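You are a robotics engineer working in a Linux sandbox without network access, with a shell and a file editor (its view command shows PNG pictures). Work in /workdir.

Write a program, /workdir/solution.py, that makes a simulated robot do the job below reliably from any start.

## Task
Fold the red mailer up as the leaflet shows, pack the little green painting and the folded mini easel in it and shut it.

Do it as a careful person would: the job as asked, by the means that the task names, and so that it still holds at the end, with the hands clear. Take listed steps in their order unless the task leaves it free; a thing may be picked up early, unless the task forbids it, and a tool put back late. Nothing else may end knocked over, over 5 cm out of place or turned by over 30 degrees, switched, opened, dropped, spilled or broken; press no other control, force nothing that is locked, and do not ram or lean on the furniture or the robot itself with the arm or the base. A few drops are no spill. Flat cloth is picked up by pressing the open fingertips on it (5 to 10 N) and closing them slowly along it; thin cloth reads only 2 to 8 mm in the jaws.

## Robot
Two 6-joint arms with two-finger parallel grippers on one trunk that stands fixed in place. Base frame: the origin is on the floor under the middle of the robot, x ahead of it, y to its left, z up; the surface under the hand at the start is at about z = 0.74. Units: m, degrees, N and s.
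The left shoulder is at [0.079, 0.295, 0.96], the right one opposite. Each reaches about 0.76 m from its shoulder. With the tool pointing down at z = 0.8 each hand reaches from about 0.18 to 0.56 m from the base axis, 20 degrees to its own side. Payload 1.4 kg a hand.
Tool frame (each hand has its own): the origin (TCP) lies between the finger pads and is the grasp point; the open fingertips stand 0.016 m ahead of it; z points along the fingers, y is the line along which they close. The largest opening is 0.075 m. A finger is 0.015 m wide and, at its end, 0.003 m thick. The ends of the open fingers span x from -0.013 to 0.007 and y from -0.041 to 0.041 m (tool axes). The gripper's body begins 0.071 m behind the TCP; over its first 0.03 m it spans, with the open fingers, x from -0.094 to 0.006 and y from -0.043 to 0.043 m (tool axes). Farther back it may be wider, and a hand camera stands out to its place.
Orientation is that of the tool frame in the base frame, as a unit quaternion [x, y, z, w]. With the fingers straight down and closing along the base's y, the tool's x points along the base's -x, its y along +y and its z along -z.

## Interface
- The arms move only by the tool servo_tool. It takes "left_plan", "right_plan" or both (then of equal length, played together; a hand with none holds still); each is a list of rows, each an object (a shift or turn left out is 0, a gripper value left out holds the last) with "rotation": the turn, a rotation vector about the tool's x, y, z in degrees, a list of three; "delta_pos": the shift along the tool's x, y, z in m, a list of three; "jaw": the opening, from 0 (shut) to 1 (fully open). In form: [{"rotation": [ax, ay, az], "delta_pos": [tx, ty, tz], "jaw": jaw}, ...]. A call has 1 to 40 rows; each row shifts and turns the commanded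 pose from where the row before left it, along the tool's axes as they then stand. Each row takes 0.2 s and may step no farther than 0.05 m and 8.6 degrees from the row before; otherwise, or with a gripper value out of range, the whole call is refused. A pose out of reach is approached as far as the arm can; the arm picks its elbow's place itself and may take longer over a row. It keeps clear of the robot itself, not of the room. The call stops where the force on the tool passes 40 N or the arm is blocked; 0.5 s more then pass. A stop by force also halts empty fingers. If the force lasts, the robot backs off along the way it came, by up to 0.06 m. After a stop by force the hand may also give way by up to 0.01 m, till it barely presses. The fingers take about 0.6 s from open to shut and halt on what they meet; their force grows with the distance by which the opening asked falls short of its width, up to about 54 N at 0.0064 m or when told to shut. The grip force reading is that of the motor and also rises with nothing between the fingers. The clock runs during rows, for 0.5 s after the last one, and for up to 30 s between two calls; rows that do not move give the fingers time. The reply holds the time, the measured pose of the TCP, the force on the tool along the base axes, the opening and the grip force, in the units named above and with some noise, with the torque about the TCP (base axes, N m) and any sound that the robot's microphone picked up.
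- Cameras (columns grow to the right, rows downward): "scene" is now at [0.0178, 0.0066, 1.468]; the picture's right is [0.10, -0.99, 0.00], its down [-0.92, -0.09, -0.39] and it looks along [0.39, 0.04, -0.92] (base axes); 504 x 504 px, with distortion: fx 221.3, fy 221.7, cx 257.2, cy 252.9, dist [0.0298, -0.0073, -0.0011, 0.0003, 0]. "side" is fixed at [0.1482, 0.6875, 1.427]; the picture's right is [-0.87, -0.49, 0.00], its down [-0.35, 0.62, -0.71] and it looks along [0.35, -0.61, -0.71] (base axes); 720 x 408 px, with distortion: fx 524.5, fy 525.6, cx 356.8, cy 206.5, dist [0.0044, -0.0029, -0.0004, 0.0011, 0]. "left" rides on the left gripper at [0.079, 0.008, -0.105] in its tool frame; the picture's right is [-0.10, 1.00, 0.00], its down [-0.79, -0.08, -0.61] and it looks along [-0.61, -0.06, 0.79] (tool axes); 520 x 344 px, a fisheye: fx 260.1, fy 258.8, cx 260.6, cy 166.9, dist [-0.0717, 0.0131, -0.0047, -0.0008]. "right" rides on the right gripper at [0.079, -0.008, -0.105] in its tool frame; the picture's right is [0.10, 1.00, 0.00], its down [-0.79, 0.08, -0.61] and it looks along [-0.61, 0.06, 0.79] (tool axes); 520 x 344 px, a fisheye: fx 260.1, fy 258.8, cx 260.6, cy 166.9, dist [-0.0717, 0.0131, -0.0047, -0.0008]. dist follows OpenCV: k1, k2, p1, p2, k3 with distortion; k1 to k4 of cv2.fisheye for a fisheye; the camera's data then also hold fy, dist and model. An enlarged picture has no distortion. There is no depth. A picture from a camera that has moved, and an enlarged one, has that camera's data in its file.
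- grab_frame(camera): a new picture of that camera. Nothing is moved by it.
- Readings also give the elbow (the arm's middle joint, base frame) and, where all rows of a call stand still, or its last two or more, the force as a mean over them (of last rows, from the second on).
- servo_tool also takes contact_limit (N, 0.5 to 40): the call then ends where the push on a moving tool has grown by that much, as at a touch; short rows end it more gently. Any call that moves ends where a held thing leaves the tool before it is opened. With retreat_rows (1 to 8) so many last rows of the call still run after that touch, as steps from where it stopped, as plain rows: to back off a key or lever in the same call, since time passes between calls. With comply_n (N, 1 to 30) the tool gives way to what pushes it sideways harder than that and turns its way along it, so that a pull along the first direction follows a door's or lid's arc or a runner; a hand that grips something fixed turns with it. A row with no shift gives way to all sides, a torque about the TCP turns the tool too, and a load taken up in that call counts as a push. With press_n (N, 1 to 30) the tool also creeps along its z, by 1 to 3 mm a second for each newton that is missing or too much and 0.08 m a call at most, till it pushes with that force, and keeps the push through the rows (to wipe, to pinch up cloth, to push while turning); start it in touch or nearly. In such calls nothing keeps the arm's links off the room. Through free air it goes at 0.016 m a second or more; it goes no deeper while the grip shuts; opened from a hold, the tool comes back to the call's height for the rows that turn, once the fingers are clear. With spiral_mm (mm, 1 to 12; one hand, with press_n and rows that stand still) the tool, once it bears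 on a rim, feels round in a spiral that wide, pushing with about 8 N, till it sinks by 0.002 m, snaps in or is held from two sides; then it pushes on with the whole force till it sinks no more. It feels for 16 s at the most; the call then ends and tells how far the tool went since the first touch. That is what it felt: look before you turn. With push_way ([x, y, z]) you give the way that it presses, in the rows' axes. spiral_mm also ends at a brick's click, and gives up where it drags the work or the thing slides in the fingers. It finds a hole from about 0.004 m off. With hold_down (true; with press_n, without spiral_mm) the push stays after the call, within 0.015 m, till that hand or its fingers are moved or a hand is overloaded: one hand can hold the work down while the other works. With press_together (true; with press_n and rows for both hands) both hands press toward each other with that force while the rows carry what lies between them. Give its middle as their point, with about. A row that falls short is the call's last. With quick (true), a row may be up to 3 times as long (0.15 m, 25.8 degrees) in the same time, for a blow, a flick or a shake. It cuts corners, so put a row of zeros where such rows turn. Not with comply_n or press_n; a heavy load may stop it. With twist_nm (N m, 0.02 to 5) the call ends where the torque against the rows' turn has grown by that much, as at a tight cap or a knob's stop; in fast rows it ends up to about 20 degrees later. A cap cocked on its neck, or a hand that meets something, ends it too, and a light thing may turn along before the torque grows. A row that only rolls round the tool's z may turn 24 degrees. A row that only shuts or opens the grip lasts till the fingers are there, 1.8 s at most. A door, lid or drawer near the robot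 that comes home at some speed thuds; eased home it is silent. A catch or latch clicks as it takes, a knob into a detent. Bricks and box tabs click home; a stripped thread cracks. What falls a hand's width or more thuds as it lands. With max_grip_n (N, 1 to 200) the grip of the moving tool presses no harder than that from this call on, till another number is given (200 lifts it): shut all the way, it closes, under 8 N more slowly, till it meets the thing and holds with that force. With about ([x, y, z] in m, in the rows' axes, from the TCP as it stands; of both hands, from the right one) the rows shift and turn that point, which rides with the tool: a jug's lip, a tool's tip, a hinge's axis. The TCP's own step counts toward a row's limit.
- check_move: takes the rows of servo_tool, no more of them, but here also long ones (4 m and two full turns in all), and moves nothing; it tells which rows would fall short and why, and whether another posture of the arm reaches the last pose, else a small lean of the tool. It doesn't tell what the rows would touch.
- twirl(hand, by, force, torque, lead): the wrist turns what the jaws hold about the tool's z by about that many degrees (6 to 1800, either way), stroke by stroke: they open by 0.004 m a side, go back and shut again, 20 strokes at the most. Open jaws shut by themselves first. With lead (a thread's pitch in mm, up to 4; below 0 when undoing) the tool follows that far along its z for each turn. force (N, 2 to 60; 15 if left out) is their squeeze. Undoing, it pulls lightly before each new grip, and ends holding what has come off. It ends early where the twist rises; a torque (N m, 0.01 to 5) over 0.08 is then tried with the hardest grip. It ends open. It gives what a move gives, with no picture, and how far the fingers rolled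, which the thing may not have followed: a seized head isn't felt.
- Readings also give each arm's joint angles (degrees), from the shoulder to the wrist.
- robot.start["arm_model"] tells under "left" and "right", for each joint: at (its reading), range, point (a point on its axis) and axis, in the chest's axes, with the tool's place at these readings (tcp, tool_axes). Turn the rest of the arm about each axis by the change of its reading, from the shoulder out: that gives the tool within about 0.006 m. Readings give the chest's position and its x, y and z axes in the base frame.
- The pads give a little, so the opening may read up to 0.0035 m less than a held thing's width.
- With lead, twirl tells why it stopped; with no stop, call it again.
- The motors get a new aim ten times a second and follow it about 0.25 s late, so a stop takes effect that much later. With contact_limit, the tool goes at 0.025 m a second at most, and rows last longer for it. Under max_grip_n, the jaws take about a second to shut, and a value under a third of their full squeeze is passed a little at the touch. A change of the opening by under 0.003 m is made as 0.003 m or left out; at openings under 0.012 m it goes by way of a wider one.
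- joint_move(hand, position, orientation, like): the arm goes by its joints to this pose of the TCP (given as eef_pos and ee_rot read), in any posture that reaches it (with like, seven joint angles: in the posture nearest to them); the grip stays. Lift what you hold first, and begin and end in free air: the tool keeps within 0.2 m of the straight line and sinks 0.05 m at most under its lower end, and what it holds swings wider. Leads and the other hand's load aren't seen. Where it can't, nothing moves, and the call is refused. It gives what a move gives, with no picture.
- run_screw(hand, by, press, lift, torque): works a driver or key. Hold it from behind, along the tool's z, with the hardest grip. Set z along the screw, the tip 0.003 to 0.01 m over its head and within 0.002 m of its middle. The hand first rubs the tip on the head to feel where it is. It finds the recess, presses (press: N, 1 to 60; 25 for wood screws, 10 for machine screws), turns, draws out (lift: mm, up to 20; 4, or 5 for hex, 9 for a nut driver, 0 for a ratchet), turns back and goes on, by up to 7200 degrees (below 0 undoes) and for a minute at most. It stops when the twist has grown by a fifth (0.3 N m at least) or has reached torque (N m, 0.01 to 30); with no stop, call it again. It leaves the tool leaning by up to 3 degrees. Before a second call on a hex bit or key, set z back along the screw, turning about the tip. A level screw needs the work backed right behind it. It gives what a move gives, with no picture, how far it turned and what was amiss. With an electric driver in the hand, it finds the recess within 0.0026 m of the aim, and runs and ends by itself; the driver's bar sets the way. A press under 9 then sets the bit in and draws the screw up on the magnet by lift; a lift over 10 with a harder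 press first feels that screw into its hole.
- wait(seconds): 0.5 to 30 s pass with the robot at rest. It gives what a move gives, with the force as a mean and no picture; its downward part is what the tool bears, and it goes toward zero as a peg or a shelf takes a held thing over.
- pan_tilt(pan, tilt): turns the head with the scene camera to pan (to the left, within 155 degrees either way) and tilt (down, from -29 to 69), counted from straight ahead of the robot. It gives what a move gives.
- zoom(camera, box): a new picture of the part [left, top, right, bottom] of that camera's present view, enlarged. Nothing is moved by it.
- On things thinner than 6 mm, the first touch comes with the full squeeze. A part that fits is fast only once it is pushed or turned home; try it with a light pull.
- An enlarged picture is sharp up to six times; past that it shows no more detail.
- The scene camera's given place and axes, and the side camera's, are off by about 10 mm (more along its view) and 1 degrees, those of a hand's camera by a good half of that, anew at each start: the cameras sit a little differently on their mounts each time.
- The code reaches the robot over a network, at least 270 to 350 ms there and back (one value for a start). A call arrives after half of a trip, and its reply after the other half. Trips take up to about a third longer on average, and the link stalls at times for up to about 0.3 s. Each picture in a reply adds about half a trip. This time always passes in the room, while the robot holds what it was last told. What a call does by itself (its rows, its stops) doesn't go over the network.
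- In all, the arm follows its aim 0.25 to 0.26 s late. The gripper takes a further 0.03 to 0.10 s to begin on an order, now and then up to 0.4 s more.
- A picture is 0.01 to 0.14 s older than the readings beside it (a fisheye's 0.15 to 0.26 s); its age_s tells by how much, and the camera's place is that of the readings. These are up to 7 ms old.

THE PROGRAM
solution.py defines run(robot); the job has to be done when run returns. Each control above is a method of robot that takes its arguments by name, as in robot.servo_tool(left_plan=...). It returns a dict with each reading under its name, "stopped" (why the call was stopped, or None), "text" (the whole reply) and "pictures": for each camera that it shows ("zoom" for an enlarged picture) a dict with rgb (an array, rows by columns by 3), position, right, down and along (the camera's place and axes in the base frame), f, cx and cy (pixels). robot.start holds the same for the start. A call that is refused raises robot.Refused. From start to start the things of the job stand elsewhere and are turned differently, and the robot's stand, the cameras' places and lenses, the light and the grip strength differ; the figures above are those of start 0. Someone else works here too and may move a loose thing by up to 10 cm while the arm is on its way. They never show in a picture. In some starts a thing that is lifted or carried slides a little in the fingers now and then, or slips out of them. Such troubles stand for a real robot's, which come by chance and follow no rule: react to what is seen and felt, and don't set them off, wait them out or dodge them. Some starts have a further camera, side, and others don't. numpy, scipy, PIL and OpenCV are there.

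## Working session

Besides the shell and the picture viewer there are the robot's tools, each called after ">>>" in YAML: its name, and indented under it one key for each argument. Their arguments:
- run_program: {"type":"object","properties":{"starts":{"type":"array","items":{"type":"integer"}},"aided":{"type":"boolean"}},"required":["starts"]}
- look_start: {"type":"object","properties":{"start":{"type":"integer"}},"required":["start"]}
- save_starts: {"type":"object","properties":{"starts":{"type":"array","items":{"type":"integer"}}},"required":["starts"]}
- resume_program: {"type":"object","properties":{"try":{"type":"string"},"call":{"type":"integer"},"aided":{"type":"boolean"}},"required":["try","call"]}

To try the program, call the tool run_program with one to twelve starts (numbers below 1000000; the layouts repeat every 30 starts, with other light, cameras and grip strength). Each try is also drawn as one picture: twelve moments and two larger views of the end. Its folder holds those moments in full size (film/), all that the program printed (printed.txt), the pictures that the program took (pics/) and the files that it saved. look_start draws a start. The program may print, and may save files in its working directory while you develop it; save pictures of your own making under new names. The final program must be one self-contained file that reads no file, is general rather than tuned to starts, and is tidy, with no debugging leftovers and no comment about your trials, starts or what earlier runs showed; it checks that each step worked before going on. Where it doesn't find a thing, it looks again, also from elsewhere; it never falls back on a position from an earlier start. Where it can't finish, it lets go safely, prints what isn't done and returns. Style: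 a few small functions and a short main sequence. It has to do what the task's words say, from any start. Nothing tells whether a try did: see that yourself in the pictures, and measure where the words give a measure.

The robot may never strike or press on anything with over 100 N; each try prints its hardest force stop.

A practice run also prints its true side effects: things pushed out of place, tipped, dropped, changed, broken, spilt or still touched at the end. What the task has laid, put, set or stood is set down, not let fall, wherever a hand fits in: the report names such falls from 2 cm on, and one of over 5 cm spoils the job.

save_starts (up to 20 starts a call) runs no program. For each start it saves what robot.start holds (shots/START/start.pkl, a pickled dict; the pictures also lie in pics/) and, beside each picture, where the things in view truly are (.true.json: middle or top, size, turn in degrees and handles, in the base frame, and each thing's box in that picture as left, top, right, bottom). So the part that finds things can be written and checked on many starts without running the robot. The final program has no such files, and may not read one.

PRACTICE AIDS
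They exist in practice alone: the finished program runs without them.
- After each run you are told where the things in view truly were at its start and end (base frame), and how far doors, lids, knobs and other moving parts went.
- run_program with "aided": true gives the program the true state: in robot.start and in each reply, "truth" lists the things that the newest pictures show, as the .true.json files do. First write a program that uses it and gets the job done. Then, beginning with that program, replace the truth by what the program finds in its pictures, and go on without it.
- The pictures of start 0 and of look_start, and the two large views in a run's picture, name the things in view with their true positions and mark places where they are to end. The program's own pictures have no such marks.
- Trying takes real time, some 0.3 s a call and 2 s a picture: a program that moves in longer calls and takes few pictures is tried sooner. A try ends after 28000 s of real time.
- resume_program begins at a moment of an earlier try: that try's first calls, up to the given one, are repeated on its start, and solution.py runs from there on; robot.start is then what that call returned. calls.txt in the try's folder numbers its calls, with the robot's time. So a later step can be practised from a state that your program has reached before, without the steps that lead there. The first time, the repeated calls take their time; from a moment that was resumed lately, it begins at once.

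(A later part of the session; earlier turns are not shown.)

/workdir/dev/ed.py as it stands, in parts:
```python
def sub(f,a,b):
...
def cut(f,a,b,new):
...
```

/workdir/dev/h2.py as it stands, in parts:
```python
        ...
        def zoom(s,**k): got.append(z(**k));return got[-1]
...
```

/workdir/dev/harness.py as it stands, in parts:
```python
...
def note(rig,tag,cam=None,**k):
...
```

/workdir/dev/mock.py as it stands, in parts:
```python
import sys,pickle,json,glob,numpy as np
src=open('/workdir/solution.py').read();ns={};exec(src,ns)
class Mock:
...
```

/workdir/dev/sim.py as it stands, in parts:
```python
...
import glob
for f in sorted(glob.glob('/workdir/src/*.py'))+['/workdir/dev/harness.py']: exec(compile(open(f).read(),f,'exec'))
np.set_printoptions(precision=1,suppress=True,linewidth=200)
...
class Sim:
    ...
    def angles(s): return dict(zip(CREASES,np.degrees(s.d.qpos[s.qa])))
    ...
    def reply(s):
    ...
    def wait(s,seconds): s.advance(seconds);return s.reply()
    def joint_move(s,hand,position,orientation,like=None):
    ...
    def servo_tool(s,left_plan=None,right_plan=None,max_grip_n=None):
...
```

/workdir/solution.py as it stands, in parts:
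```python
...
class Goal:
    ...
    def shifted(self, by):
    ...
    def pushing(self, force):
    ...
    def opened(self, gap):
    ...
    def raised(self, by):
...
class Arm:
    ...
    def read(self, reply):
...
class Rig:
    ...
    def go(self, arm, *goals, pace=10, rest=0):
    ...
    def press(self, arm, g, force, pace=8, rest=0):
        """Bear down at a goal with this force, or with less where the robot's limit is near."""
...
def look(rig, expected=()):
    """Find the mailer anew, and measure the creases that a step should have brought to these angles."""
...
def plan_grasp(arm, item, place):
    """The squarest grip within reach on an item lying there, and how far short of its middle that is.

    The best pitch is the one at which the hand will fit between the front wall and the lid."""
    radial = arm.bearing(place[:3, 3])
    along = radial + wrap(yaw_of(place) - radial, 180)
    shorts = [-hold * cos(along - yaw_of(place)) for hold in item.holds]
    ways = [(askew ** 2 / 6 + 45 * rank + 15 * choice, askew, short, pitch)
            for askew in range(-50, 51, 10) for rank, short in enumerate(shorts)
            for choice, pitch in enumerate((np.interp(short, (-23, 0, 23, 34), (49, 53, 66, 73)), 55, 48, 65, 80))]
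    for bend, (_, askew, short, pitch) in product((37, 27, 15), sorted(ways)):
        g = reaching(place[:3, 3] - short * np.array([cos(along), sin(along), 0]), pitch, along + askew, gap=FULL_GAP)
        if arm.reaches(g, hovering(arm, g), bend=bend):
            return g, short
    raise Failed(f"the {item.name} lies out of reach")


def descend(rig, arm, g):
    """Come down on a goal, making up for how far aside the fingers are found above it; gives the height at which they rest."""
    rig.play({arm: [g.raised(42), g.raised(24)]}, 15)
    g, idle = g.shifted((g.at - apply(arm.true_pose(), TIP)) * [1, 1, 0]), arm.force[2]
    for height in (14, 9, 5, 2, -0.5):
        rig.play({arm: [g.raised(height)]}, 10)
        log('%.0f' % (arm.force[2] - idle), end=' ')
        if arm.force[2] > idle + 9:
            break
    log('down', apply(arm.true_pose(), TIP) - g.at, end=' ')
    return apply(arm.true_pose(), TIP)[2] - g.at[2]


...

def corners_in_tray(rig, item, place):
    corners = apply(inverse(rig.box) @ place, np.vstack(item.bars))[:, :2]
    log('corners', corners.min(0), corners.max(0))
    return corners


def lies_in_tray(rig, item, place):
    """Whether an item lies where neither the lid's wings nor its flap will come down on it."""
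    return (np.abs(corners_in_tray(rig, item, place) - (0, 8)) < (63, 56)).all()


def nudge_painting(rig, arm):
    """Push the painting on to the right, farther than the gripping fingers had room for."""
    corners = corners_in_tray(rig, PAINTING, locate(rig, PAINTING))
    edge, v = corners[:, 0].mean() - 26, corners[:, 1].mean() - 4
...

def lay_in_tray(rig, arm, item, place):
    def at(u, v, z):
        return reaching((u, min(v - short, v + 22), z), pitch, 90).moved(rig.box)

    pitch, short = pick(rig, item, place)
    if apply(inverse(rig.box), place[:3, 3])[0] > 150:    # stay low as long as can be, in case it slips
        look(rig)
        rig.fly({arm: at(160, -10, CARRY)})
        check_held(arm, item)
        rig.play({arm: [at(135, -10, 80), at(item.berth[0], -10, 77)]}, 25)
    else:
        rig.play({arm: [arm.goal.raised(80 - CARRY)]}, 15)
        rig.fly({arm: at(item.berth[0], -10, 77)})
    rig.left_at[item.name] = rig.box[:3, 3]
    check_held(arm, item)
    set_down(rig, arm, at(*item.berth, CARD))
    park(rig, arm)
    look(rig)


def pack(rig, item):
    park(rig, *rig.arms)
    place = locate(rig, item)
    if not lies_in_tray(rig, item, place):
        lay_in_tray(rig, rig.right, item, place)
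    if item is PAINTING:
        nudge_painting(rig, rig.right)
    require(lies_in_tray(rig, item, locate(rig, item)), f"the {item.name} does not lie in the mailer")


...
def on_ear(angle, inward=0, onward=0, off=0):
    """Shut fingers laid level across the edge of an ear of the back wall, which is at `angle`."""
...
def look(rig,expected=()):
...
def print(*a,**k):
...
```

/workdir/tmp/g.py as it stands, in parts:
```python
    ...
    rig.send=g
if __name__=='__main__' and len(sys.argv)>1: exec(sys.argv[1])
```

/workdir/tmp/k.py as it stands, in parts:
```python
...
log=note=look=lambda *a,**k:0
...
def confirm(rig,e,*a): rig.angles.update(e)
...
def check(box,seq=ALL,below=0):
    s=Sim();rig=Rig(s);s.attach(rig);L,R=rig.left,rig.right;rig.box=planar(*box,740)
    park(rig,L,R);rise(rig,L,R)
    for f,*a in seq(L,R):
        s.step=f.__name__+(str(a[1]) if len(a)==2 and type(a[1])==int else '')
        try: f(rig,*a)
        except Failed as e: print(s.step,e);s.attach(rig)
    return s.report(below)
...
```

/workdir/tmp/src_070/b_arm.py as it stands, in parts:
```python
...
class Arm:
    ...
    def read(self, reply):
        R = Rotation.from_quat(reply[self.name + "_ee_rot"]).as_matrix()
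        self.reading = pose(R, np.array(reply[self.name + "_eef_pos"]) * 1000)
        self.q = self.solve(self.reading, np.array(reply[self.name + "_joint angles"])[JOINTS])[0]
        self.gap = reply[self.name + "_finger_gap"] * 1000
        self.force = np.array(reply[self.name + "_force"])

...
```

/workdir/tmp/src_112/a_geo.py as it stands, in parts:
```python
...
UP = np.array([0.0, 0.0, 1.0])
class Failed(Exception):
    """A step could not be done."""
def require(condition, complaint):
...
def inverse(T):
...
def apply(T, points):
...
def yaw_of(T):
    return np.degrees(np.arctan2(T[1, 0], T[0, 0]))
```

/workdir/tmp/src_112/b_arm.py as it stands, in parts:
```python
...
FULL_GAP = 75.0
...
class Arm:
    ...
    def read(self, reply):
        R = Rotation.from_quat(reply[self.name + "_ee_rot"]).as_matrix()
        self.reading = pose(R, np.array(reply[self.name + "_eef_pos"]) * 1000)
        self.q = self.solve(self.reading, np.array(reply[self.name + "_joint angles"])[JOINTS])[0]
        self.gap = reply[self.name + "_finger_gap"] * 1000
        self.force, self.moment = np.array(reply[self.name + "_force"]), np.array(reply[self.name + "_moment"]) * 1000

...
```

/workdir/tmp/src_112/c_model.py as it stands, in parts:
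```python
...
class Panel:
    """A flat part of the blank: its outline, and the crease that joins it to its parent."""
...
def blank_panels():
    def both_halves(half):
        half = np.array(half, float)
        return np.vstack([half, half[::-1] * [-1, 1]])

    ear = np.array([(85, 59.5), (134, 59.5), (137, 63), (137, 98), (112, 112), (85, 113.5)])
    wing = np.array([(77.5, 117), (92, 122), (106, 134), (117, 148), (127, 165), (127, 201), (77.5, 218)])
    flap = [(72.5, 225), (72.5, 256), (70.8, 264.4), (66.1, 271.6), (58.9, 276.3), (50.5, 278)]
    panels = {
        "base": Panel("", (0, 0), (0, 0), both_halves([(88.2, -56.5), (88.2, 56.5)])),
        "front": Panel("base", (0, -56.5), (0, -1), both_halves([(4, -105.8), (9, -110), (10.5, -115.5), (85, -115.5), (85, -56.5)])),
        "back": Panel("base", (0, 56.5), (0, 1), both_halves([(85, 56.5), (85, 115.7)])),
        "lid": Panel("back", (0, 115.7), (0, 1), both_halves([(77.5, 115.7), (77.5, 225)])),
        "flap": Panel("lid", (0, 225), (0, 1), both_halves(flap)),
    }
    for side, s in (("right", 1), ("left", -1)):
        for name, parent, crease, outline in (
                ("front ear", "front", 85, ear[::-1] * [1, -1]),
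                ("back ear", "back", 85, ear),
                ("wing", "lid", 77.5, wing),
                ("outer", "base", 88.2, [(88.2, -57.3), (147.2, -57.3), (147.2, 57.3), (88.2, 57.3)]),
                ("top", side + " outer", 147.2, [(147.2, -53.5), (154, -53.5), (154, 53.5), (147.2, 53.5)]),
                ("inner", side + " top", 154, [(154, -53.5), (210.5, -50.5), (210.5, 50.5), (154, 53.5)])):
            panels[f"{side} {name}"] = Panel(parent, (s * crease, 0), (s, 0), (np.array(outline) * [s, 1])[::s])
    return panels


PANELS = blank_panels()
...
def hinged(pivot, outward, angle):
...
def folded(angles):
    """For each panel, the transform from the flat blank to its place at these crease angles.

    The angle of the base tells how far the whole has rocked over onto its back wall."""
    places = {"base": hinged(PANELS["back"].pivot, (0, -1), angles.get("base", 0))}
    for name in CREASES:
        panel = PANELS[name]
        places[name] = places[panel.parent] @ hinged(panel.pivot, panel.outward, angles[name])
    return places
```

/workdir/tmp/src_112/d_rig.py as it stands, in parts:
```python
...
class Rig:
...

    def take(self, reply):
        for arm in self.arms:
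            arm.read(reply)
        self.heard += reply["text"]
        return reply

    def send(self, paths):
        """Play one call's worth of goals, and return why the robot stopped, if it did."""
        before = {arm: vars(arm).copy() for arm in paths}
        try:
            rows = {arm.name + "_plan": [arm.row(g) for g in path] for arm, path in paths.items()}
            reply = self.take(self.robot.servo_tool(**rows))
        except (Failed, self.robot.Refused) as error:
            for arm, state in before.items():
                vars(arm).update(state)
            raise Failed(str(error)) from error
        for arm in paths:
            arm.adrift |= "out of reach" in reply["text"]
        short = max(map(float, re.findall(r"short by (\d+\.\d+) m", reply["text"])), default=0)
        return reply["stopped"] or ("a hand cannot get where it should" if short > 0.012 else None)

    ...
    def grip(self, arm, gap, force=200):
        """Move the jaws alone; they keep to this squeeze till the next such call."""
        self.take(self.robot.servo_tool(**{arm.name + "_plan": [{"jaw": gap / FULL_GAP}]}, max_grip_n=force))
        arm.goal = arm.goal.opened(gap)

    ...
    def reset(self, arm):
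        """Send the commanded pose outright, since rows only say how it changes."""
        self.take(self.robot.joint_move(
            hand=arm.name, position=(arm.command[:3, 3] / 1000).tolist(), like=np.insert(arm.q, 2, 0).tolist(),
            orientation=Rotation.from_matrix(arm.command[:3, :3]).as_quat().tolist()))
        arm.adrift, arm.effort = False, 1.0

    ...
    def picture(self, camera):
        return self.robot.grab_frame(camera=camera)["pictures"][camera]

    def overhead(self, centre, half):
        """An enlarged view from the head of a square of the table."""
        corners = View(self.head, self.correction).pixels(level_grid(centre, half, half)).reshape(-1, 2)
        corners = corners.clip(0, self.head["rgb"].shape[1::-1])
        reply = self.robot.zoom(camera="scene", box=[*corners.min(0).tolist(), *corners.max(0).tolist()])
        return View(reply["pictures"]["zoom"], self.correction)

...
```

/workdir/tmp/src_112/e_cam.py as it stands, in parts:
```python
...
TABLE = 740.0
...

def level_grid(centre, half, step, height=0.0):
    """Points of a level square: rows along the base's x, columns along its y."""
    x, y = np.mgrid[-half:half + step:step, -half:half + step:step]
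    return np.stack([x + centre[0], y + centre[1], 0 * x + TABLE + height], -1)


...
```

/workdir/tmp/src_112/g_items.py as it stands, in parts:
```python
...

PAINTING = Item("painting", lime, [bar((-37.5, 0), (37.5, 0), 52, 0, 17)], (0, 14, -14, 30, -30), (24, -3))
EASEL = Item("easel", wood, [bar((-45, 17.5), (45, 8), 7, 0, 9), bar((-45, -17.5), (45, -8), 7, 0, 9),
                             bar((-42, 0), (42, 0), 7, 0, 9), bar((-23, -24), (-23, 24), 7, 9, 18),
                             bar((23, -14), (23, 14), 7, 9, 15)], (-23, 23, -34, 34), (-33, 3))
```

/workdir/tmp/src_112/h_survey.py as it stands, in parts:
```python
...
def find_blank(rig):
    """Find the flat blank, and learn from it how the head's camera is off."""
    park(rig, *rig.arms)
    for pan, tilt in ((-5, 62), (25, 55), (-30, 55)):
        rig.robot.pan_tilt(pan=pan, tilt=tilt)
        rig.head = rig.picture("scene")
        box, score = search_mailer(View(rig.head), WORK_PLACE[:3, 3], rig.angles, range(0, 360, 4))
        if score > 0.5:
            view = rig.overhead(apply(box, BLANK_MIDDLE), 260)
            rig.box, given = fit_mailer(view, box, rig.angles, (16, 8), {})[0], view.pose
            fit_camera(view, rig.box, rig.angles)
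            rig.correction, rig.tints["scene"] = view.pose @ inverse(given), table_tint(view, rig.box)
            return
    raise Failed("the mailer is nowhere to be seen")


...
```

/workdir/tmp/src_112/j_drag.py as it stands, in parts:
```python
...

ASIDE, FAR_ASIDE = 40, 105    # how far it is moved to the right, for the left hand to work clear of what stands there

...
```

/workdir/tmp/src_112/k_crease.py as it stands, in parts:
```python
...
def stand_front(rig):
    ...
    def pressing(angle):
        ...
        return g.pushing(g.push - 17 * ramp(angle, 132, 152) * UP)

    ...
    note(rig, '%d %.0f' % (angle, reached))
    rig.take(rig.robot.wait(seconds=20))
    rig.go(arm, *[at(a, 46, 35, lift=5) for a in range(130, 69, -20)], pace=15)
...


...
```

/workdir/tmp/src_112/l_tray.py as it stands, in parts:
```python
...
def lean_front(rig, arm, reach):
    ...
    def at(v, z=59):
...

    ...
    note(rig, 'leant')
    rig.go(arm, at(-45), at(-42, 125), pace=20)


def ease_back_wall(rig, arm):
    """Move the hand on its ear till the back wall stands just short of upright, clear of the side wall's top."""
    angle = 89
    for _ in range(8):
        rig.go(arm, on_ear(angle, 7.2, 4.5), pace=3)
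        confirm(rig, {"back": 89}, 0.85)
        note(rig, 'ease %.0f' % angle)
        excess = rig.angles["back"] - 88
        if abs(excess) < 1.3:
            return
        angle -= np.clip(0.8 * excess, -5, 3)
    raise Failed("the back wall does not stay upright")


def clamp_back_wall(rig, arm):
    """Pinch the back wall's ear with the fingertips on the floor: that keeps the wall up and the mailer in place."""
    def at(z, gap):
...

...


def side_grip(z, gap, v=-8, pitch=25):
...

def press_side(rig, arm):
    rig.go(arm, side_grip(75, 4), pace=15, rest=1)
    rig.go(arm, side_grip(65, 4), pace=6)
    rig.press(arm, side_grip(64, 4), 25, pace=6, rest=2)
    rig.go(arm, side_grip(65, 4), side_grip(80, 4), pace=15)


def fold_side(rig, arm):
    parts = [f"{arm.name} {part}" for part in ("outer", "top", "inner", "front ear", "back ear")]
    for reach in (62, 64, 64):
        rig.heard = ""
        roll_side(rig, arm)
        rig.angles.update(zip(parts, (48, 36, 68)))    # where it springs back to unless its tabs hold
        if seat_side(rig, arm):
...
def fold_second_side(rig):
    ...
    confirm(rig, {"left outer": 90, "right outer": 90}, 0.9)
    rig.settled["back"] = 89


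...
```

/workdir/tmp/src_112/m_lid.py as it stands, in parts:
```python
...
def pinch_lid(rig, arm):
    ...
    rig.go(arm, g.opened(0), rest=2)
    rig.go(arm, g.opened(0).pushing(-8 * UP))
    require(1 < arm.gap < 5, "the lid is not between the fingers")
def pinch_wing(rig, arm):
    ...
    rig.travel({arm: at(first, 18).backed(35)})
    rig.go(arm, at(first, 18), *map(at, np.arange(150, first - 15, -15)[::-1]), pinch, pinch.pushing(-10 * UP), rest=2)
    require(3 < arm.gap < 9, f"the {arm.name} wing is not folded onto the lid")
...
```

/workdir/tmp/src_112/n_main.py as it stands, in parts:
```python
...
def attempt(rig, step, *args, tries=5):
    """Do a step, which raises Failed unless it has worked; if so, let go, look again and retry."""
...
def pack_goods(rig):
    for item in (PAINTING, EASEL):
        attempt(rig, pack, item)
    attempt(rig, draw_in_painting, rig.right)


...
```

```bash
cd /workdir && cat > tmp/e.py <<'EOF'
exec(open('dev/ed.py').read())
f='src/l_tray.py'
cut(f,'def ease_back_wall','def clamp_back','''def ease_back_wall(rig, arm):
    """Move the hand on its ear till the back wall stands just short of upright, clear of the side wall's top."""
    angle = 89
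    for _ in range(10):
        rig.go(arm, on_ear(angle, 7.2, 4.5), pace=3)
        confirm(rig, {"back": 89}, 0.85)
        note(rig, 'ease %.0f' % angle)
        excess = rig.angles["back"] - 87.4
        if abs(excess) < 1.7:
            return
        angle -= np.clip(0.5 * excess, -5, 3)
    raise Failed("the back wall does not stay upright")


''')
sub(f,'''    rig.go(arm, at(-45), at(-42, 125), pace=20)
''','''    rig.go(arm, at(-45), at(-42, 125), pace=20)
    rig.settled["front"] = 87
''')
sub(f,'''    rig.settled["back"] = 89
''','''    rig.settled.update(front=89, back=89)
''')
cut(f,'def press_side','def fold_side','''def press_side(rig, arm):
    """Press on the top of a locked side wall, so that its tabs go all the way in."""
    look(rig)
    for inward in (1, 4):
        g = side_grip(64, 4).shifted(-inward * U)
        rig.go(arm, g.raised(11), pace=15, rest=1)
        rig.go(arm, g.raised(1), pace=6)
        rig.press(arm, g, 25, pace=6, rest=2)
        rig.go(arm, g.raised(1), g.raised(16), pace=15)
        note(rig, 'pressed')


''')
f='src/i_goods.py'
cut(f,'def corners_in_tray','def lay_in_tray','''def lies_in_tray(rig, item, place):
    """Whether an item lies where neither the lid's wings nor its flap will come down on it."""
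    corners = apply(inverse(rig.box) @ place, np.vstack(item.bars))[:, :2]
    log('corners', corners.min(0), corners.max(0))
    return (np.abs(corners - (0, 8)) < (63, 56)).all()


''')
sub(f,'''    if item is PAINTING:
        nudge_painting(rig, rig.right)
    require(lies_in_tray(rig, item, locate''','''        require(lies_in_tray(rig, item, locate''')
sub(f,'min(v - short, v + 22)','v + min(-short, 25)')
sub(f,'(49, 53, 66, 73)','(47, 53, 66, 73)')
sub(f,'''"""Come down on a goal, making up for how far aside the fingers are found above it; gives the height at which they rest."""''','''"""Come down on a goal till the hand feels support; gives the height at which it rests."""''')
sub('src/g_items.py','(24, -3))','(27, -3))')
sub('src/n_main.py','''    attempt(rig, draw_in_painting, rig.right)
''','')
sub('src/n_main.py','for item in (PAINTING, EASEL)','for item in (EASEL, PAINTING)')
sub('src/m_lid.py','pinch.pushing(-10 * UP)','pinch.pushing(-12 * UP)')
sub('src/m_lid.py','g.opened(0).pushing(-8 * UP)','g.opened(0).pushing(-10 * UP)')
sub('src/c_model.py','''at these crease angles.

    The angle of the base tells how far the whole has rocked over onto its back wall."""
    places = {"base": hinged(PANELS["back"].pivot, (0, -1), angles.get("base", 0))}''','''at these crease angles."""
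    places = {"base": np.eye(4)}''')
sub('src/e_cam.py',', height=0.0','');sub('src/e_cam.py','0 * x + TABLE + height','np.full(x.shape, TABLE)')
sub('src/a_geo.py','''    return np.degrees(np.arctan2(T[1, 0], T[0, 0]))
''','''    return np.degrees(np.arctan2(T[1, 0], T[0, 0]))
''')
EOF
python3 tmp/e.py; cat > mkfinal <<'EOF'
#!/usr/bin/env python3
import glob,re
s='\n\n\n'.join(open(f).read().strip('\n') for f in sorted(glob.glob('/workdir/src/*.py')))+'\n'
s=re.sub(r'(?m)^ +(log|note)\(.*\n','',s)
open('/workdir/solution.py','w').write(s)
exec(compile(s,'solution.py','exec'),{'__name__':'__main__'})
import ast
names=[n.name for n in ast.walk(ast.parse(s)) if isinstance(n,(ast.FunctionDef,ast.ClassDef))]+re.findall(r'(?m)^([A-Z_]+) =',s)
print('unused:',[n for n in names if len(re.findall(r'\b'+n+r'\b',s))<2],'lines',s.count('\n'),'long',[i+1 for i,l in enumerate(s.split('\n')) if len(l)>130])
EOF
chmod +x mkfinal; ./mkfinal; python3 -m pyflakes solution.py; grep -nE "\b(log|note)\(" solution.py; grep -n "GYRATION\|rig.worked\|\.far\b" solution.py | cut -c1-120; python3 tmp/k.py "[(375,-30,-91),(424,-45,-91)]" | grep -v tabs; sed -n 1,30p dev/harness.py | cut -c1-170
```

```text
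unused: [] lines 1708 long [282]
695:    return -np.diff(np.log(rgb + 8))
260:GYRATION = 145.0
335:        self.heard, self.near, self.far, self.worked, self.left_at = "", 0, 0, set(), {}
1011:    rig.far = blocked[blocked > middle + 120].min(initial=900)
1017:    place[0, 3] = np.clip(max(min(place[0, 3], rig.far - 300), rig.near + 108), 380, 408)
1028:        turned = lever @ step / (GYRATION ** 2 + lever @ lever)
1032:    return points, np.hypot(np.linalg.norm(shift), GYRATION * np.radians(turn))
1064:        left = np.hypot(np.linalg.norm(shift), GYRATION * np.radians(turn))
1340:    if (arm.name, "side") in rig.worked:
1349:    rig.worked.add((arm.name, "side"))
(375, -30, -91) fold_lid.arms=-88(49,-58,126)
(424, -45, -91) curl_front.lelbow=-1(-4,11,127) stand_front.lelbow=-6(-14,36,123) fold_lid.arms=-88(49,-58,126)
import pickle,glob,os
np.set_printoptions(precision=1,suppress=True,linewidth=200)
TN={'front wall':'front','back wall':'back','lid':'lid','tuck flap':'flap'}
def tname(n):
    n=n[11:];return TN.get(n) or n.replace(' wall top',' top').replace(' wall','').replace('lid wing','wing')
def short(n): return ''.join(w[0] for w in n.split()) if ' ' in n else n
def truth_of(r):
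    t=r.get('truth') or []
    if isinstance(t,dict): t=t.get('things',t)
    return {x['name']:x for x in t}
_play=Rig.play
def _p(s,*a,**k):
    n=len(s.heard)
    try: return _play(s,*a,**k)
    finally:
        for l in s.heard[n:].split('\n'):
            if any(w in l.lower() for w in('reach','stopped in','click','thud','sound','heard','crack','left the')): print('   >>',l[:170])
Rig.play=_p
_take=Rig.take;FMAX={}
def _t(s,r):
    _take(s,r)
    for a in s.arms: a.moment=np.array(r.get(a.name+'_moment',[0,0,0]))*1000;FMAX[a.name[0]]=max(FMAX.get(a.name[0],0),np.linalg.norm(a.force))
    return r
Rig.take=_t
SEEN={}
def real(rig): return type(rig.robot).__name__!='Sim'
def zoom_at(rig,cam,at=(0,20,50),r=190):
    p=rig.cams[cam];C=np.array([p['right'],p['down'],p['along']])@(apply(rig.box,at)-np.array(p['position'])*1000)
    c=C[:2]/C[2]*p['f']+[p['cx'],p['cy']];w=r*p['f']/C[2];h=w*(1 if cam=='scene' else .7)
    return rig.robot.zoom(camera=cam,box=[c[0]-w,c[1]-h,c[0]+w,c[1]+h])
python3.13: No module named pyflakes
```

```bash
cd /workdir && cat > tmp/e.py <<'EOF'
exec(open('dev/ed.py').read())
f='src/d_rig.py'
sub(f,'''        self.heard, self.near, self.far, self.worked, self.left_at = "", 0, 0, set(), {}
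''','''        self.near, self.far = 0, 0
        self.heard, self.rolled, self.left_at = "", set(), {}
''')
sub(f,'''    def take(self, reply):
        for arm in self.arms:
''','''    def call(self, control, **arguments):
        try:
            return getattr(self.robot, control)(**arguments)
        except self.robot.Refused as error:
            raise Failed(f"the robot refused: {error}") from error

    def move(self, control, **arguments):
        return self.take(self.call(control, **arguments))

    def take(self, reply):
        for arm in self.arms:
''')
sub(f,'''            reply = self.take(self.robot.servo_tool(**rows))
        except (Failed, self.robot.Refused) as error:
            for arm, state in before.items():
                vars(arm).update(state)
            raise Failed(str(error)) from error
''','''            reply = self.move("servo_tool", **rows)
        except Failed:
            for arm, state in before.items():
                vars(arm).update(state)
            raise
''')
sub(f,'''self.take(self.robot.servo_tool(**{arm.name + "_plan": [{"jaw": gap / FULL_GAP}]}, max_grip_n=force))''','''self.move("servo_tool", **{arm.name + "_plan": [{"jaw": min(1.0, gap / FULL_GAP)}]}, max_grip_n=force)''')
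sub(f,'''        self.take(self.robot.joint_move(
            hand=arm.name, position=(arm.command[:3, 3] / 1000).tolist(), like=np.insert(arm.q, 2, 0).tolist(),
            orientation=Rotation.from_matrix(arm.command[:3, :3]).as_quat().tolist()))
''','''        self.move("joint_move", hand=arm.name, position=(arm.command[:3, 3] / 1000).tolist(),
                  orientation=Rotation.from_matrix(arm.command[:3, :3]).as_quat().tolist(), like=np.insert(arm.q, 2, 0).tolist())
''')
sub(f,'self.robot.grab_frame(camera=camera)','self.call("grab_frame", camera=camera)')
sub(f,'self.robot.zoom(camera=','self.call("zoom", camera=')
sub('src/h_survey.py','rig.robot.pan_tilt(pan','rig.call("pan_tilt", pan')
sub('src/k_crease.py','rig.take(rig.robot.wait(seconds=20))','rig.move("wait", seconds=20)')
sub('src/l_tray.py','(arm.name, "side") in rig.worked','arm in rig.rolled')
sub('src/l_tray.py','rig.worked.add((arm.name, "side"))','rig.rolled.add(arm)')
sub('src/c_model.py','GYRATION = 145.0\n','')
sub('src/j_drag.py','ASIDE, FAR_ASIDE = 40, 105    # how far it is moved to the right, for the left hand to work clear of what stands there','''ASIDE, FAR_ASIDE = 40, 105    # the mailer goes this far right, for the left hand to work clear of what stands there
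GYRATION = 145.0              # the radius at which the table's friction resists turning the blank''')
sub('src/c_model.py','''        "front": Panel("base", (0, -56.5), (0, -1), both_halves([(4, -105.8), (9, -110), (10.5, -115.5), (85, -115.5), (85, -56.5)])),''','''        "front": Panel("base", (0, -56.5), (0, -1), both_halves(front)),''')
sub('src/c_model.py','''    flap = [(72.5''','''    front = [(4, -105.8), (9, -110), (10.5, -115.5), (85, -115.5), (85, -56.5)]
    flap = [(72.5''')
sub('src/b_arm.py','''        self.force, self.moment = np.array(reply[self.name + "_force"]), np.array(reply[self.name + "_moment"]) * 1000''','''        self.force = np.array(reply[self.name + "_force"])''')
EOF
python3 tmp/e.py; grep -n "robot\.\|\.moment" src/*.py | cut -c1-140; ./mkfinal; python3 tmp/k.py "[(400,-30,-91)]" FRONT; cp -r src tmp/src_113
```

```text
src/d_rig.py:16:        self.right, self.left = self.arms = [Arm(name, robot.start) for name in ("right", "left")]
src/d_rig.py:18:        self.head, self.correction, self.tints = robot.start["pictures"]["scene"], np.eye(4), {}
src/d_rig.py:28:        except self.robot.Refused as error:
unused: [] lines 1718 long []
(400, -30, -91) 
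```

>>> run_program:
  starts: [195,196,198,200,202,204,207,208,182,184,191,194]

```text
start 195: the program ran to its end; ended at 1162 s after 522 calls; force stops 0; side effects: none; picture: runs/113_start195/film.png
truly, at the start (base frame, m): red mailer middle [0.504, 0.153, 0.741], turned -69.0 degrees; little green painting middle [0.42, -0.125, 0.748], turned 120.0 degrees; red mailer inside top [0.508, 0.154, 0.743], turned -69.0 degrees; folded mini easel middle [0.513, -0.128, 0.749], turned 6.0 degrees; red mailer left front ear middle [0.385, 0.225, 0.741], turned to -0.0 degrees (shut 90.0, open 0.0); red mailer front wall middle [0.424, 0.122, 0.741], turned to 0.0 degrees (shut 90.0, open 0.0); red mailer left outer wall middle [0.462, 0.263, 0.741], turned to -0.0 degrees (shut 90.0, open 0.0); red mailer left wall top middle [0.45, 0.293, 0.741], turned to 0.0 degrees (shut 90.0, open 0.0); red mailer left inner wall middle [0.438, 0.324, 0.741], turned to 0.0 degrees (shut 90.0, open 0.0); red mailer left back ear middle [0.544, 0.285, 0.741], turned to 0.0 degrees (shut 90.0, open 0.0); catch beaker middle [0.385, 0.465, 0.775], turned -90.0 degrees; red mailer right front ear middle [0.464, 0.02, 0.741], turned to -0.0 degrees (shut 90.0, open 0.0); red mailer back wall middle [0.584, 0.183, 0.741], turned to -0.0 degrees (shut 90.0, open 0.0); thumb nut middle [0.481, 0.465, 0.757], turned -90.0 degrees; red mailer right outer wall middle [0.546, 0.042, 0.741], turned to -0.0 degrees (shut 90.0, open 0.0); red mailer right wall top middle [0.558, 0.012, 0.741], turned to 0.0 degrees (shut 90.0, open 0.0)
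truly, at the end (base frame, m): red mailer middle [0.4, 0.005, 0.741], turned -90.0 degrees; little green painting middle [0.403, -0.023, 0.751], turned 91.0 degrees; red mailer inside top [0.404, 0.005, 0.743], turned -90.0 degrees; folded mini easel middle [0.408, 0.039, 0.752], turned -86.0 degrees; catch beaker middle [0.385, 0.465, 0.775], turned -90.0 degrees; thumb nut middle [0.481, 0.465, 0.757], turned -90.0 degrees; thumb nut middle [0.533, 0.465, 0.757], turned -90.0 degrees; drain hopper middle [0.385, 0.69, 0.765], turned -90.0 degrees; spacer tube middle [0.579, 0.465, 0.787], turned -90.0 degrees; peg board middle [0.555, 0.465, 0.753], turned -90.0 degrees; red mailer left wall top middle [0.4, 0.09, 0.8], turned to 92.4 degrees (shut 90.0, open 0.0); red mailer left front ear middle [0.368, 0.09, 0.77], turned to 89.5 degrees (shut 90.0, open 0.0); red mailer right wall top middle [0.401, -0.08, 0.8], turned to 90.7 degrees (shut 90.0, open 0.0); red mailer left outer wall middle [0.4, 0.094, 0.771], turned to 89.5 degrees (shut 90.0, open 0.0); red mailer right front ear middle [0.369, -0.08, 0.77], turned to 89.5 degrees (shut 90.0, open 0.0); red mailer left inner wall middle [0.4, 0.087, 0.771], turned to 86.9 degrees (shut 90.0, open 0.0)
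truly, parts that move: red mailer left front ear turns from 90 (shut) to 0 (open) degrees: -0 at the start, -76.1 to 172 on the way, 89.5 at the end; red mailer front wall turns from 90 (shut) to 0 (open) degrees: 0 at the start, 0 to 160.2 on the way, 89.3 at the end; red mailer left outer wall turns from 90 (shut) to 0 (open) degrees: -0 at the start, -0 to 90.5 on the way, 89.5 at the end; red mailer left wall top turns from 90 (shut) to 0 (open) degrees: 0 at the start, 0 to 98.5 on the way, 92.4 at the end; red mailer left inner wall turns from 90 (shut) to 0 (open) degrees: 0 at the start, 0 to 108.7 on the way, 86.9 at the end; red mailer left back ear turns from 90 (shut) to 0 (open) degrees: 0 at the start, 0 to 172 on the way, 89.5 at the end; red mailer right front ear turns from 90 (shut) to 0 (open) degrees: -0 at the start, -76.1 to 172 on the way, 89.5 at the end; red mailer back wall turns from 90 (shut) to 0 (open) degrees: -0 at the start, -0 to 92.4 on the way, 90.9 at the end

start 196: the program ran to its end; ended at 1207 s after 542 calls; force stops 0; side effects: none; picture: runs/113_start196/film.png
truly, at the start (base frame, m): red mailer middle [0.383, 0.153, 0.741], turned -73.0 degrees; little green painting middle [0.588, -0.13, 0.748], turned -179.0 degrees; red mailer inside top [0.387, 0.155, 0.743], turned -73.0 degrees; folded mini easel middle [0.408, -0.134, 0.749], turned 75.0 degrees; red mailer left front ear middle [0.27, 0.234, 0.741], turned to -0.0 degrees (shut 90.0, open 0.0); red mailer front wall middle [0.301, 0.128, 0.741], turned to 0.0 degrees (shut 90.0, open 0.0); red mailer left outer wall middle [0.348, 0.266, 0.741], turned to -0.0 degrees (shut 90.0, open 0.0); red mailer left wall top middle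 [0.339, 0.298, 0.741], turned to 0.0 degrees (shut 90.0, open 0.0); red mailer left inner wall middle [0.329, 0.329, 0.741], turned to 0.0 degrees (shut 90.0, open 0.0); red mailer right front ear middle [0.334, 0.024, 0.741], turned to -0.0 degrees (shut 90.0, open 0.0); red mailer left back ear middle [0.432, 0.283, 0.741], turned to 0.0 degrees (shut 90.0, open 0.0); red mailer back wall middle [0.465, 0.179, 0.741], turned to -0.0 degrees (shut 90.0, open 0.0); catch beaker middle [0.335, 0.415, 0.775], turned -90.0 degrees; red mailer right outer wall middle [0.417, 0.041, 0.741], turned to -0.0 degrees (shut 90.0, open 0.0); red mailer right wall top middle [0.427, 0.009, 0.741], turned to 0.0 degrees (shut 90.0, open 0.0); red mailer right back ear middle [0.496, 0.073, 0.741], turned to 0.0 degrees (shut 90.0, open 0.0)
truly, at the end (base frame, m): red mailer middle [0.413, 0.004, 0.741], turned -92.0 degrees; little green painting middle [0.415, -0.021, 0.751], turned 86.0 degrees; red mailer inside top [0.417, 0.004, 0.743], turned -92.0 degrees; folded mini easel middle [0.416, 0.034, 0.752], turned 89.0 degrees; catch beaker middle [0.335, 0.415, 0.775], turned -90.0 degrees; thumb nut middle [0.431, 0.415, 0.757], turned -90.0 degrees; thumb nut middle [0.483, 0.415, 0.757], turned -90.0 degrees; drain hopper middle [0.335, 0.64, 0.765], turned -90.0 degrees; spacer tube middle [0.529, 0.415, 0.787], turned -90.0 degrees; peg board middle [0.505, 0.415, 0.753], turned -90.0 degrees; spacer tube middle [0.579, 0.415, 0.787], turned -90.0 degrees; red mailer left wall top middle [0.416, 0.089, 0.8], turned to 92.7 degrees (shut 90.0, open 0.0); red mailer left front ear middle [0.385, 0.091, 0.77], turned to 89.5 degrees (shut 90.0, open 0.0); red mailer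 left outer wall middle [0.417, 0.093, 0.771], turned to 89.5 degrees (shut 90.0, open 0.0); red mailer right wall top middle [0.41, -0.081, 0.801], turned to 82.7 degrees (shut 90.0, open 0.0); red mailer left inner wall middle [0.416, 0.086, 0.771], turned to 86.6 degrees (shut 90.0, open 0.0)
truly, parts that move: red mailer left front ear turns from 90 (shut) to 0 (open) degrees: -0 at the start, -70.6 to 172 on the way, 89.5 at the end; red mailer front wall turns from 90 (shut) to 0 (open) degrees: 0 at the start, 0 to 158.5 on the way, 89.3 at the end; red mailer left outer wall turns from 90 (shut) to 0 (open) degrees: -0 at the start, -0.1 to 90.5 on the way, 89.5 at the end; red mailer left wall top turns from 90 (shut) to 0 (open) degrees: 0 at the start, -0.1 to 98.2 on the way, 92.7 at the end; red mailer left inner wall turns from 90 (shut) to 0 (open) degrees: 0 at the start, 0 to 107.9 on the way, 86.6 at the end; red mailer right front ear turns from 90 (shut) to 0 (open) degrees: -0 at the start, -70.6 to 172 on the way, 89.5 at the end; red mailer left back ear turns from 90 (shut) to 0 (open) degrees: 0 at the start, 0 to 172 on the way, 89.5 at the end; red mailer back wall turns from 90 (shut) to 0 (open) degrees: -0 at the start, -0 to 92.4 on the way, 90.9 at the end
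Trying again: the painting is not in the hand.

start 198: the program ran to its end; ended at 1090 s after 505 calls; force stops 1, the hardest at 40 N; side effects: none; picture: runs/113_start198/film.png
truly, at the start (base frame, m): red mailer middle [0.317, 0.087, 0.741], turned -98.0 degrees; little green painting middle [0.511, -0.301, 0.748], turned -161.0 degrees; red mailer inside top [0.321, 0.087, 0.743], turned -98.0 degrees; folded mini easel middle [0.404, -0.207, 0.749], turned -170.0 degrees; red mailer front wall middle [0.232, 0.099, 0.741], turned to 0.0 degrees (shut 90.0, open 0.0); red mailer right front ear middle [0.219, -0.01, 0.741], turned to -0.0 degrees (shut 90.0, open 0.0); red mailer right outer wall middle [0.301, -0.03, 0.741], turned to -0.0 degrees (shut 90.0, open 0.0); red mailer right wall top middle [0.297, -0.062, 0.741], turned to 0.0 degrees (shut 90.0, open 0.0); red mailer back wall middle [0.403, 0.076, 0.741], turned to -0.0 degrees (shut 90.0, open 0.0); red mailer left front ear middle [0.248, 0.207, 0.741], turned to -0.0 degrees (shut 90.0, open 0.0); red mailer right back ear middle [0.386, -0.033, 0.741], turned to 0.0 degrees (shut 90.0, open 0.0); red mailer left outer wall middle [0.333, 0.204, 0.741], turned to -0.0 degrees (shut 90.0, open 0.0); red mailer right inner wall middle [0.293, -0.094, 0.741], turned to 0.0 degrees (shut 90.0, open 0.0); red mailer left wall top middle [0.338, 0.237, 0.741], turned to 0.0 degrees (shut 90.0, open 0.0); red mailer left back ear middle [0.416, 0.185, 0.741], turned to 0.0 degrees (shut 90.0, open 0.0); red mailer left inner wall middle [0.342, 0.269, 0.741], turned to 0.0 degrees (shut 90.0, open 0.0)
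truly, at the end (base frame, m): red mailer middle [0.402, 0.01, 0.741], turned -93.0 degrees; little green painting middle [0.4, -0.016, 0.751], turned -94.0 degrees; red mailer inside top [0.406, 0.01, 0.743], turned -93.0 degrees; folded mini easel middle [0.402, 0.04, 0.752], turned 89.0 degrees; catch beaker middle [0.285, 0.365, 0.775], turned -90.0 degrees; thumb nut middle [0.381, 0.365, 0.757], turned -90.0 degrees; drain hopper middle [0.285, 0.59, 0.765], turned -90.0 degrees; thumb nut middle [0.433, 0.365, 0.757], turned -90.0 degrees; spacer tube middle [0.479, 0.365, 0.787], turned -90.0 degrees; peg board middle [0.455, 0.365, 0.753], turned -90.0 degrees; spacer tube middle [0.529, 0.365, 0.787], turned -90.0 degrees; red mailer left wall top middle [0.407, 0.095, 0.8], turned to 92.7 degrees (shut 90.0, open 0.0); red mailer left front ear middle [0.375, 0.097, 0.77], turned to 89.5 degrees (shut 90.0, open 0.0); red mailer left outer wall middle [0.407, 0.098, 0.771], turned to 89.5 degrees (shut 90.0, open 0.0); red mailer right wall top middle [0.397, -0.075, 0.801], turned to 86.7 degrees (shut 90.0, open 0.0); red mailer left inner wall middle [0.407, 0.091, 0.771], turned to 86.6 degrees (shut 90.0, open 0.0)
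truly, parts that move: red mailer front wall turns from 90 (shut) to 0 (open) degrees: 0 at the start, 0 to 158 on the way, 89.3 at the end; red mailer right front ear turns from 90 (shut) to 0 (open) degrees: -0 at the start, -69.1 to 172 on the way, 89.5 at the end; red mailer right outer wall turns from 90 (shut) to 0 (open) degrees: -0 at the start, -0 to 90.5 on the way, 89.5 at the end; red mailer right wall top turns from 90 (shut) to 0 (open) degrees: 0 at the start, 0 to 90.2 on the way, 86.7 at the end; red mailer back wall turns from 90 (shut) to 0 (open) degrees: -0 at the start, -0 to 92.4 on the way, 90.9 at the end; red mailer left front ear turns from 90 (shut) to 0 (open) degrees: -0 at the start, -69.1 to 172 on the way, 89.5 at the end; red mailer right back ear turns from 90 (shut) to 0 (open) degrees: 0 at the start, 0 to 172 on the way, 89.5 at the end; red mailer left outer wall turns from 90 (shut) to 0 (open) degrees: -0 at the start, -0 to 90.5 on the way, 89.5 at the end

start 200: the program ran to its end; ended at 1135 s after 517 calls; force stops 0; side effects: none; picture: runs/113_start200/film.png
truly, at the start (base frame, m): red mailer middle [0.406, 0.198, 0.741], turned -82.0 degrees; little green painting middle [0.284, -0.076, 0.748], turned -156.0 degrees; red mailer inside top [0.41, 0.199, 0.743], turned -82.0 degrees; folded mini easel middle [0.466, -0.081, 0.749], turned -99.0 degrees; red mailer left front ear middle [0.306, 0.294, 0.741], turned to -0.0 degrees (shut 90.0, open 0.0); red mailer front wall middle [0.321, 0.185, 0.741], turned to 0.0 degrees (shut 90.0, open 0.0); red mailer left outer wall middle [0.389, 0.315, 0.742], turned to 0.0 degrees (shut 90.0, open 0.0); red mailer left wall top middle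 [0.384, 0.347, 0.742], turned to -0.0 degrees (shut 90.0, open 0.0); red mailer left inner wall middle [0.379, 0.379, 0.742], turned to -0.0 degrees (shut 90.0, open 0.0); red mailer right front ear middle [0.338, 0.077, 0.741], turned to -0.0 degrees (shut 90.0, open 0.0); catch beaker middle [0.285, 0.465, 0.775], turned -90.0 degrees; red mailer left back ear middle [0.474, 0.319, 0.741], turned to 0.0 degrees (shut 90.0, open 0.0); red mailer back wall middle [0.491, 0.211, 0.741], turned to 0.0 degrees (shut 90.0, open 0.0); thumb nut middle [0.381, 0.465, 0.757], turned -90.0 degrees; red mailer right outer wall middle [0.423, 0.081, 0.741], turned to -0.0 degrees (shut 90.0, open 0.0); thumb nut middle [0.433, 0.465, 0.757], turned -90.0 degrees
truly, at the end (base frame, m): red mailer middle [0.405, 0.0, 0.741], turned -93.0 degrees; little green painting middle [0.406, -0.029, 0.751], turned 89.0 degrees; red mailer inside top [0.409, -0.001, 0.743], turned -93.0 degrees; folded mini easel middle [0.415, 0.031, 0.752], turned -90.0 degrees; catch beaker middle [0.285, 0.465, 0.775], turned -90.0 degrees; thumb nut middle [0.381, 0.465, 0.757], turned -90.0 degrees; thumb nut middle [0.433, 0.465, 0.757], turned -90.0 degrees; spacer tube middle [0.479, 0.465, 0.787], turned -90.0 degrees; peg board middle [0.455, 0.465, 0.753], turned -90.0 degrees; spacer tube middle [0.529, 0.465, 0.787], turned -90.0 degrees; drain hopper middle [0.285, 0.69, 0.765], turned -90.0 degrees; poured clock face middle [0.565, -0.585, 0.788], turned -90.0 degrees; red mailer left wall top middle [0.409, 0.085, 0.8], turned to 91.6 degrees (shut 90.0, open 0.0); red mailer left front ear middle [0.377, 0.086, 0.77], turned to 89.5 degrees (shut 90.0, open 0.0); red mailer right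 wall top middle [0.401, -0.086, 0.801], turned to 88.4 degrees (shut 90.0, open 0.0); round rest middle [0.565, -0.585, 0.762], turned -90.0 degrees
truly, parts that move: red mailer left front ear turns from 90 (shut) to 0 (open) degrees: -0 at the start, -67.8 to 172 on the way, 89.5 at the end; red mailer front wall turns from 90 (shut) to 0 (open) degrees: 0 at the start, 0 to 157.7 on the way, 89.3 at the end; red mailer left outer wall turns from 90 (shut) to 0 (open) degrees: 0 at the start, 0 to 90.4 on the way, 89.5 at the end; red mailer left wall top turns from 90 (shut) to 0 (open) degrees: -0 at the start, -0.1 to 98.9 on the way, 91.6 at the end; red mailer left inner wall turns from 90 (shut) to 0 (open) degrees: -0 at the start, -0 to 104.8 on the way, 87.7 at the end; red mailer right front ear turns from 90 (shut) to 0 (open) degrees: -0 at the start, -67.8 to 172 on the way, 89.5 at the end; red mailer left back ear turns from 90 (shut) to 0 (open) degrees: 0 at the start, 0 to 172 on the way, 89.5 at the end; red mailer back wall turns from 90 (shut) to 0 (open) degrees: 0 at the start, -0.1 to 92.4 on the way, 90.9 at the end

start 202: the program ran to its end; ended at 1260 s after 585 calls; force stops 0; side effects: none; picture: runs/113_start202/film.png
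truly, at the start (base frame, m): red mailer middle [0.458, 0.242, 0.741], turned -58.0 degrees; little green painting middle [0.327, 0.07, 0.748], turned -116.0 degrees; red mailer inside top [0.461, 0.244, 0.743], turned -58.0 degrees; folded mini easel middle [0.468, -0.071, 0.749], turned -104.0 degrees; red mailer left front ear middle [0.328, 0.291, 0.741], turned to -0.0 degrees (shut 90.0, open 0.0); red mailer left wall top middle [0.378, 0.37, 0.741], turned to 0.0 degrees (shut 90.0, open 0.0); red mailer left outer wall middle [0.396, 0.342, 0.741], turned to -0.0 degrees (shut 90.0, open 0.0); red mailer left inner wall middle [0.361, 0.398, 0.741], turned to 0.0 degrees (shut 90.0, open 0.0); catch beaker middle [0.335, 0.515, 0.775], turned -90.0 degrees; red mailer front wall middle [0.385, 0.197, 0.741], turned to 0.0 degrees (shut 90.0, open 0.0); red mailer left back ear middle [0.472, 0.38, 0.741], turned to 0.0 degrees (shut 90.0, open 0.0); thumb nut middle [0.431, 0.515, 0.757], turned -90.0 degrees; red mailer back wall middle [0.531, 0.287, 0.741], turned to -0.0 degrees (shut 90.0, open 0.0); thumb nut middle [0.483, 0.515, 0.757], turned -90.0 degrees; spacer tube middle [0.529, 0.515, 0.787], turned -90.0 degrees; red mailer left lid wing middle [0.551, 0.416, 0.741], turned to 0.0 degrees (shut 90.0, open 0.0)
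truly, at the end (base frame, m): red mailer middle [0.399, 0.012, 0.741], turned -89.0 degrees; little green painting middle [0.401, -0.016, 0.751], turned -90.0 degrees; red mailer inside top [0.403, 0.012, 0.743], turned -89.0 degrees; folded mini easel middle [0.407, 0.045, 0.752], turned -89.0 degrees; catch beaker middle [0.335, 0.515, 0.775], turned -90.0 degrees; thumb nut middle [0.431, 0.515, 0.757], turned -90.0 degrees; thumb nut middle [0.483, 0.515, 0.757], turned -90.0 degrees; spacer tube middle [0.529, 0.515, 0.787], turned -90.0 degrees; peg board middle [0.505, 0.515, 0.753], turned -90.0 degrees; drain hopper middle [0.335, 0.74, 0.765], turned -90.0 degrees; spacer tube middle [0.579, 0.515, 0.787], turned -90.0 degrees; red mailer left wall top middle [0.398, 0.097, 0.801], turned to 89.9 degrees (shut 90.0, open 0.0); red mailer left front ear middle [0.366, 0.097, 0.77], turned to 89.5 degrees (shut 90.0, open 0.0); red mailer left outer wall middle [0.398, 0.101, 0.771], turned to 89.5 degrees (shut 90.0, open 0.0); red mailer right wall top middle [0.401, -0.073, 0.801], turned to 86.4 degrees (shut 90.0, open 0.0); red mailer left inner wall middle [0.398, 0.094, 0.772], turned to 89.4 degrees (shut 90.0, open 0.0)
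truly, parts that move: red mailer left front ear turns from 90 (shut) to 0 (open) degrees: -0 at the start, -55.8 to 172 on the way, 89.5 at the end; red mailer left wall top turns from 90 (shut) to 0 (open) degrees: 0 at the start, -0.1 to 98.6 on the way, 89.9 at the end; red mailer left outer wall turns from 90 (shut) to 0 (open) degrees: -0 at the start, -0 to 90.5 on the way, 89.5 at the end; red mailer left inner wall turns from 90 (shut) to 0 (open) degrees: 0 at the start, 0 to 107.4 on the way, 89.4 at the end; red mailer front wall turns from 90 (shut) to 0 (open) degrees: 0 at the start, 0 to 154 on the way, 89.3 at the end; red mailer left back ear turns from 90 (shut) to 0 (open) degrees: 0 at the start, -0.1 to 172 on the way, 89.5 at the end; red mailer back wall turns from 90 (shut) to 0 (open) degrees: -0 at the start, -0 to 92.4 on the way, 90.9 at the end; red mailer left lid wing turns from 90 (shut) to 0 (open) degrees: 0 at the start, -1.5 to 172 on the way, 103.2 at the end
Trying again: the left wing is not folded onto the lid.

start 204: the program ran to its end; ended at 1139 s after 535 calls; force stops 0; side effects: none; picture: runs/113_start204/film.png
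truly, at the start (base frame, m): red mailer middle [0.405, 0.209, 0.741], turned -117.0 degrees; little green painting middle [0.563, -0.115, 0.748], turned 3.0 degrees; red mailer inside top [0.409, 0.207, 0.743], turned -117.0 degrees; folded mini easel middle [0.536, -0.013, 0.749], turned -83.0 degrees; red mailer front wall middle [0.329, 0.248, 0.741], turned to 0.0 degrees (shut 90.0, open 0.0); red mailer right front ear middle [0.28, 0.149, 0.741], turned to -0.0 degrees (shut 90.0, open 0.0); red mailer right outer wall middle [0.351, 0.104, 0.741], turned to -0.0 degrees (shut 90.0, open 0.0); red mailer left front ear middle [0.38, 0.345, 0.741], turned to -0.0 degrees (shut 90.0, open 0.0); red mailer right wall top middle [0.336, 0.074, 0.741], turned to 0.0 degrees (shut 90.0, open 0.0); red mailer left outer wall middle [0.459, 0.314, 0.741], turned to -0.0 degrees (shut 90.0, open 0.0); red mailer back wall middle [0.482, 0.169, 0.741], turned to -0.0 degrees (shut 90.0, open 0.0); red mailer right inner wall middle [0.322, 0.046, 0.741], turned to 0.0 degrees (shut 90.0, open 0.0); red mailer left wall top middle [0.474, 0.343, 0.741], turned to 0.0 degrees (shut 90.0, open 0.0); red mailer right back ear middle [0.431, 0.072, 0.741], turned to 0.0 degrees (shut 90.0, open 0.0); red mailer left back ear middle [0.53, 0.268, 0.741], turned to 0.0 degrees (shut 90.0, open 0.0); red mailer left inner wall middle [0.488, 0.372, 0.741], turned to 0.0 degrees (shut 90.0, open 0.0)
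truly, at the end (base frame, m): red mailer middle [0.399, -0.001, 0.741], turned -91.0 degrees; little green painting middle [0.402, -0.026, 0.751], turned -91.0 degrees; red mailer inside top [0.403, -0.002, 0.743], turned -91.0 degrees; folded mini easel middle [0.408, 0.032, 0.752], turned -89.0 degrees; catch beaker middle [0.335, 0.515, 0.775], turned -90.0 degrees; thumb nut middle [0.431, 0.515, 0.757], turned -90.0 degrees; thumb nut middle [0.483, 0.515, 0.757], turned -90.0 degrees; spacer tube middle [0.529, 0.515, 0.787], turned -90.0 degrees; peg board middle [0.505, 0.515, 0.753], turned -90.0 degrees; spacer tube middle [0.579, 0.515, 0.787], turned -90.0 degrees; drain hopper middle [0.335, 0.74, 0.765], turned -90.0 degrees; red mailer left wall top middle [0.4, 0.084, 0.8], turned to 92.0 degrees (shut 90.0, open 0.0); red mailer right wall top middle [0.397, -0.087, 0.801], turned to 89.1 degrees (shut 90.0, open 0.0); red mailer left front ear middle [0.368, 0.084, 0.77], turned to 89.5 degrees (shut 90.0, open 0.0); red mailer right front ear middle [0.365, -0.086, 0.77], turned to 89.5 degrees (shut 90.0, open 0.0); red mailer left outer wall middle [0.4, 0.087, 0.771], turned to 89.5 degrees (shut 90.0, open 0.0)
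truly, parts that move: red mailer front wall turns from 90 (shut) to 0 (open) degrees: 0 at the start, 0 to 158.8 on the way, 89.3 at the end; red mailer right front ear turns from 90 (shut) to 0 (open) degrees: -0 at the start, -71.4 to 172 on the way, 89.5 at the end; red mailer right outer wall turns from 90 (shut) to 0 (open) degrees: -0 at the start, -0.1 to 90.4 on the way, 89.5 at the end; red mailer left front ear turns from 90 (shut) to 0 (open) degrees: -0 at the start, -71.4 to 172 on the way, 89.5 at the end; red mailer right wall top turns from 90 (shut) to 0 (open) degrees: 0 at the start, -0.1 to 98.2 on the way, 89.1 at the end; red mailer left outer wall turns from 90 (shut) to 0 (open) degrees: -0 at the start, -0 to 90.5 on the way, 89.5 at the end; red mailer back wall turns from 90 (shut) to 0 (open) degrees: -0 at the start, -0 to 92.4 on the way, 90.9 at the end; red mailer right inner wall turns from 90 (shut) to 0 (open) degrees: 0 at the start, 0 to 107.9 on the way, 90.2 at the end

start 207: the program ran to its end; ended at 1150 s after 537 calls; force stops 0; side effects: none; picture: runs/113_start207/film.png
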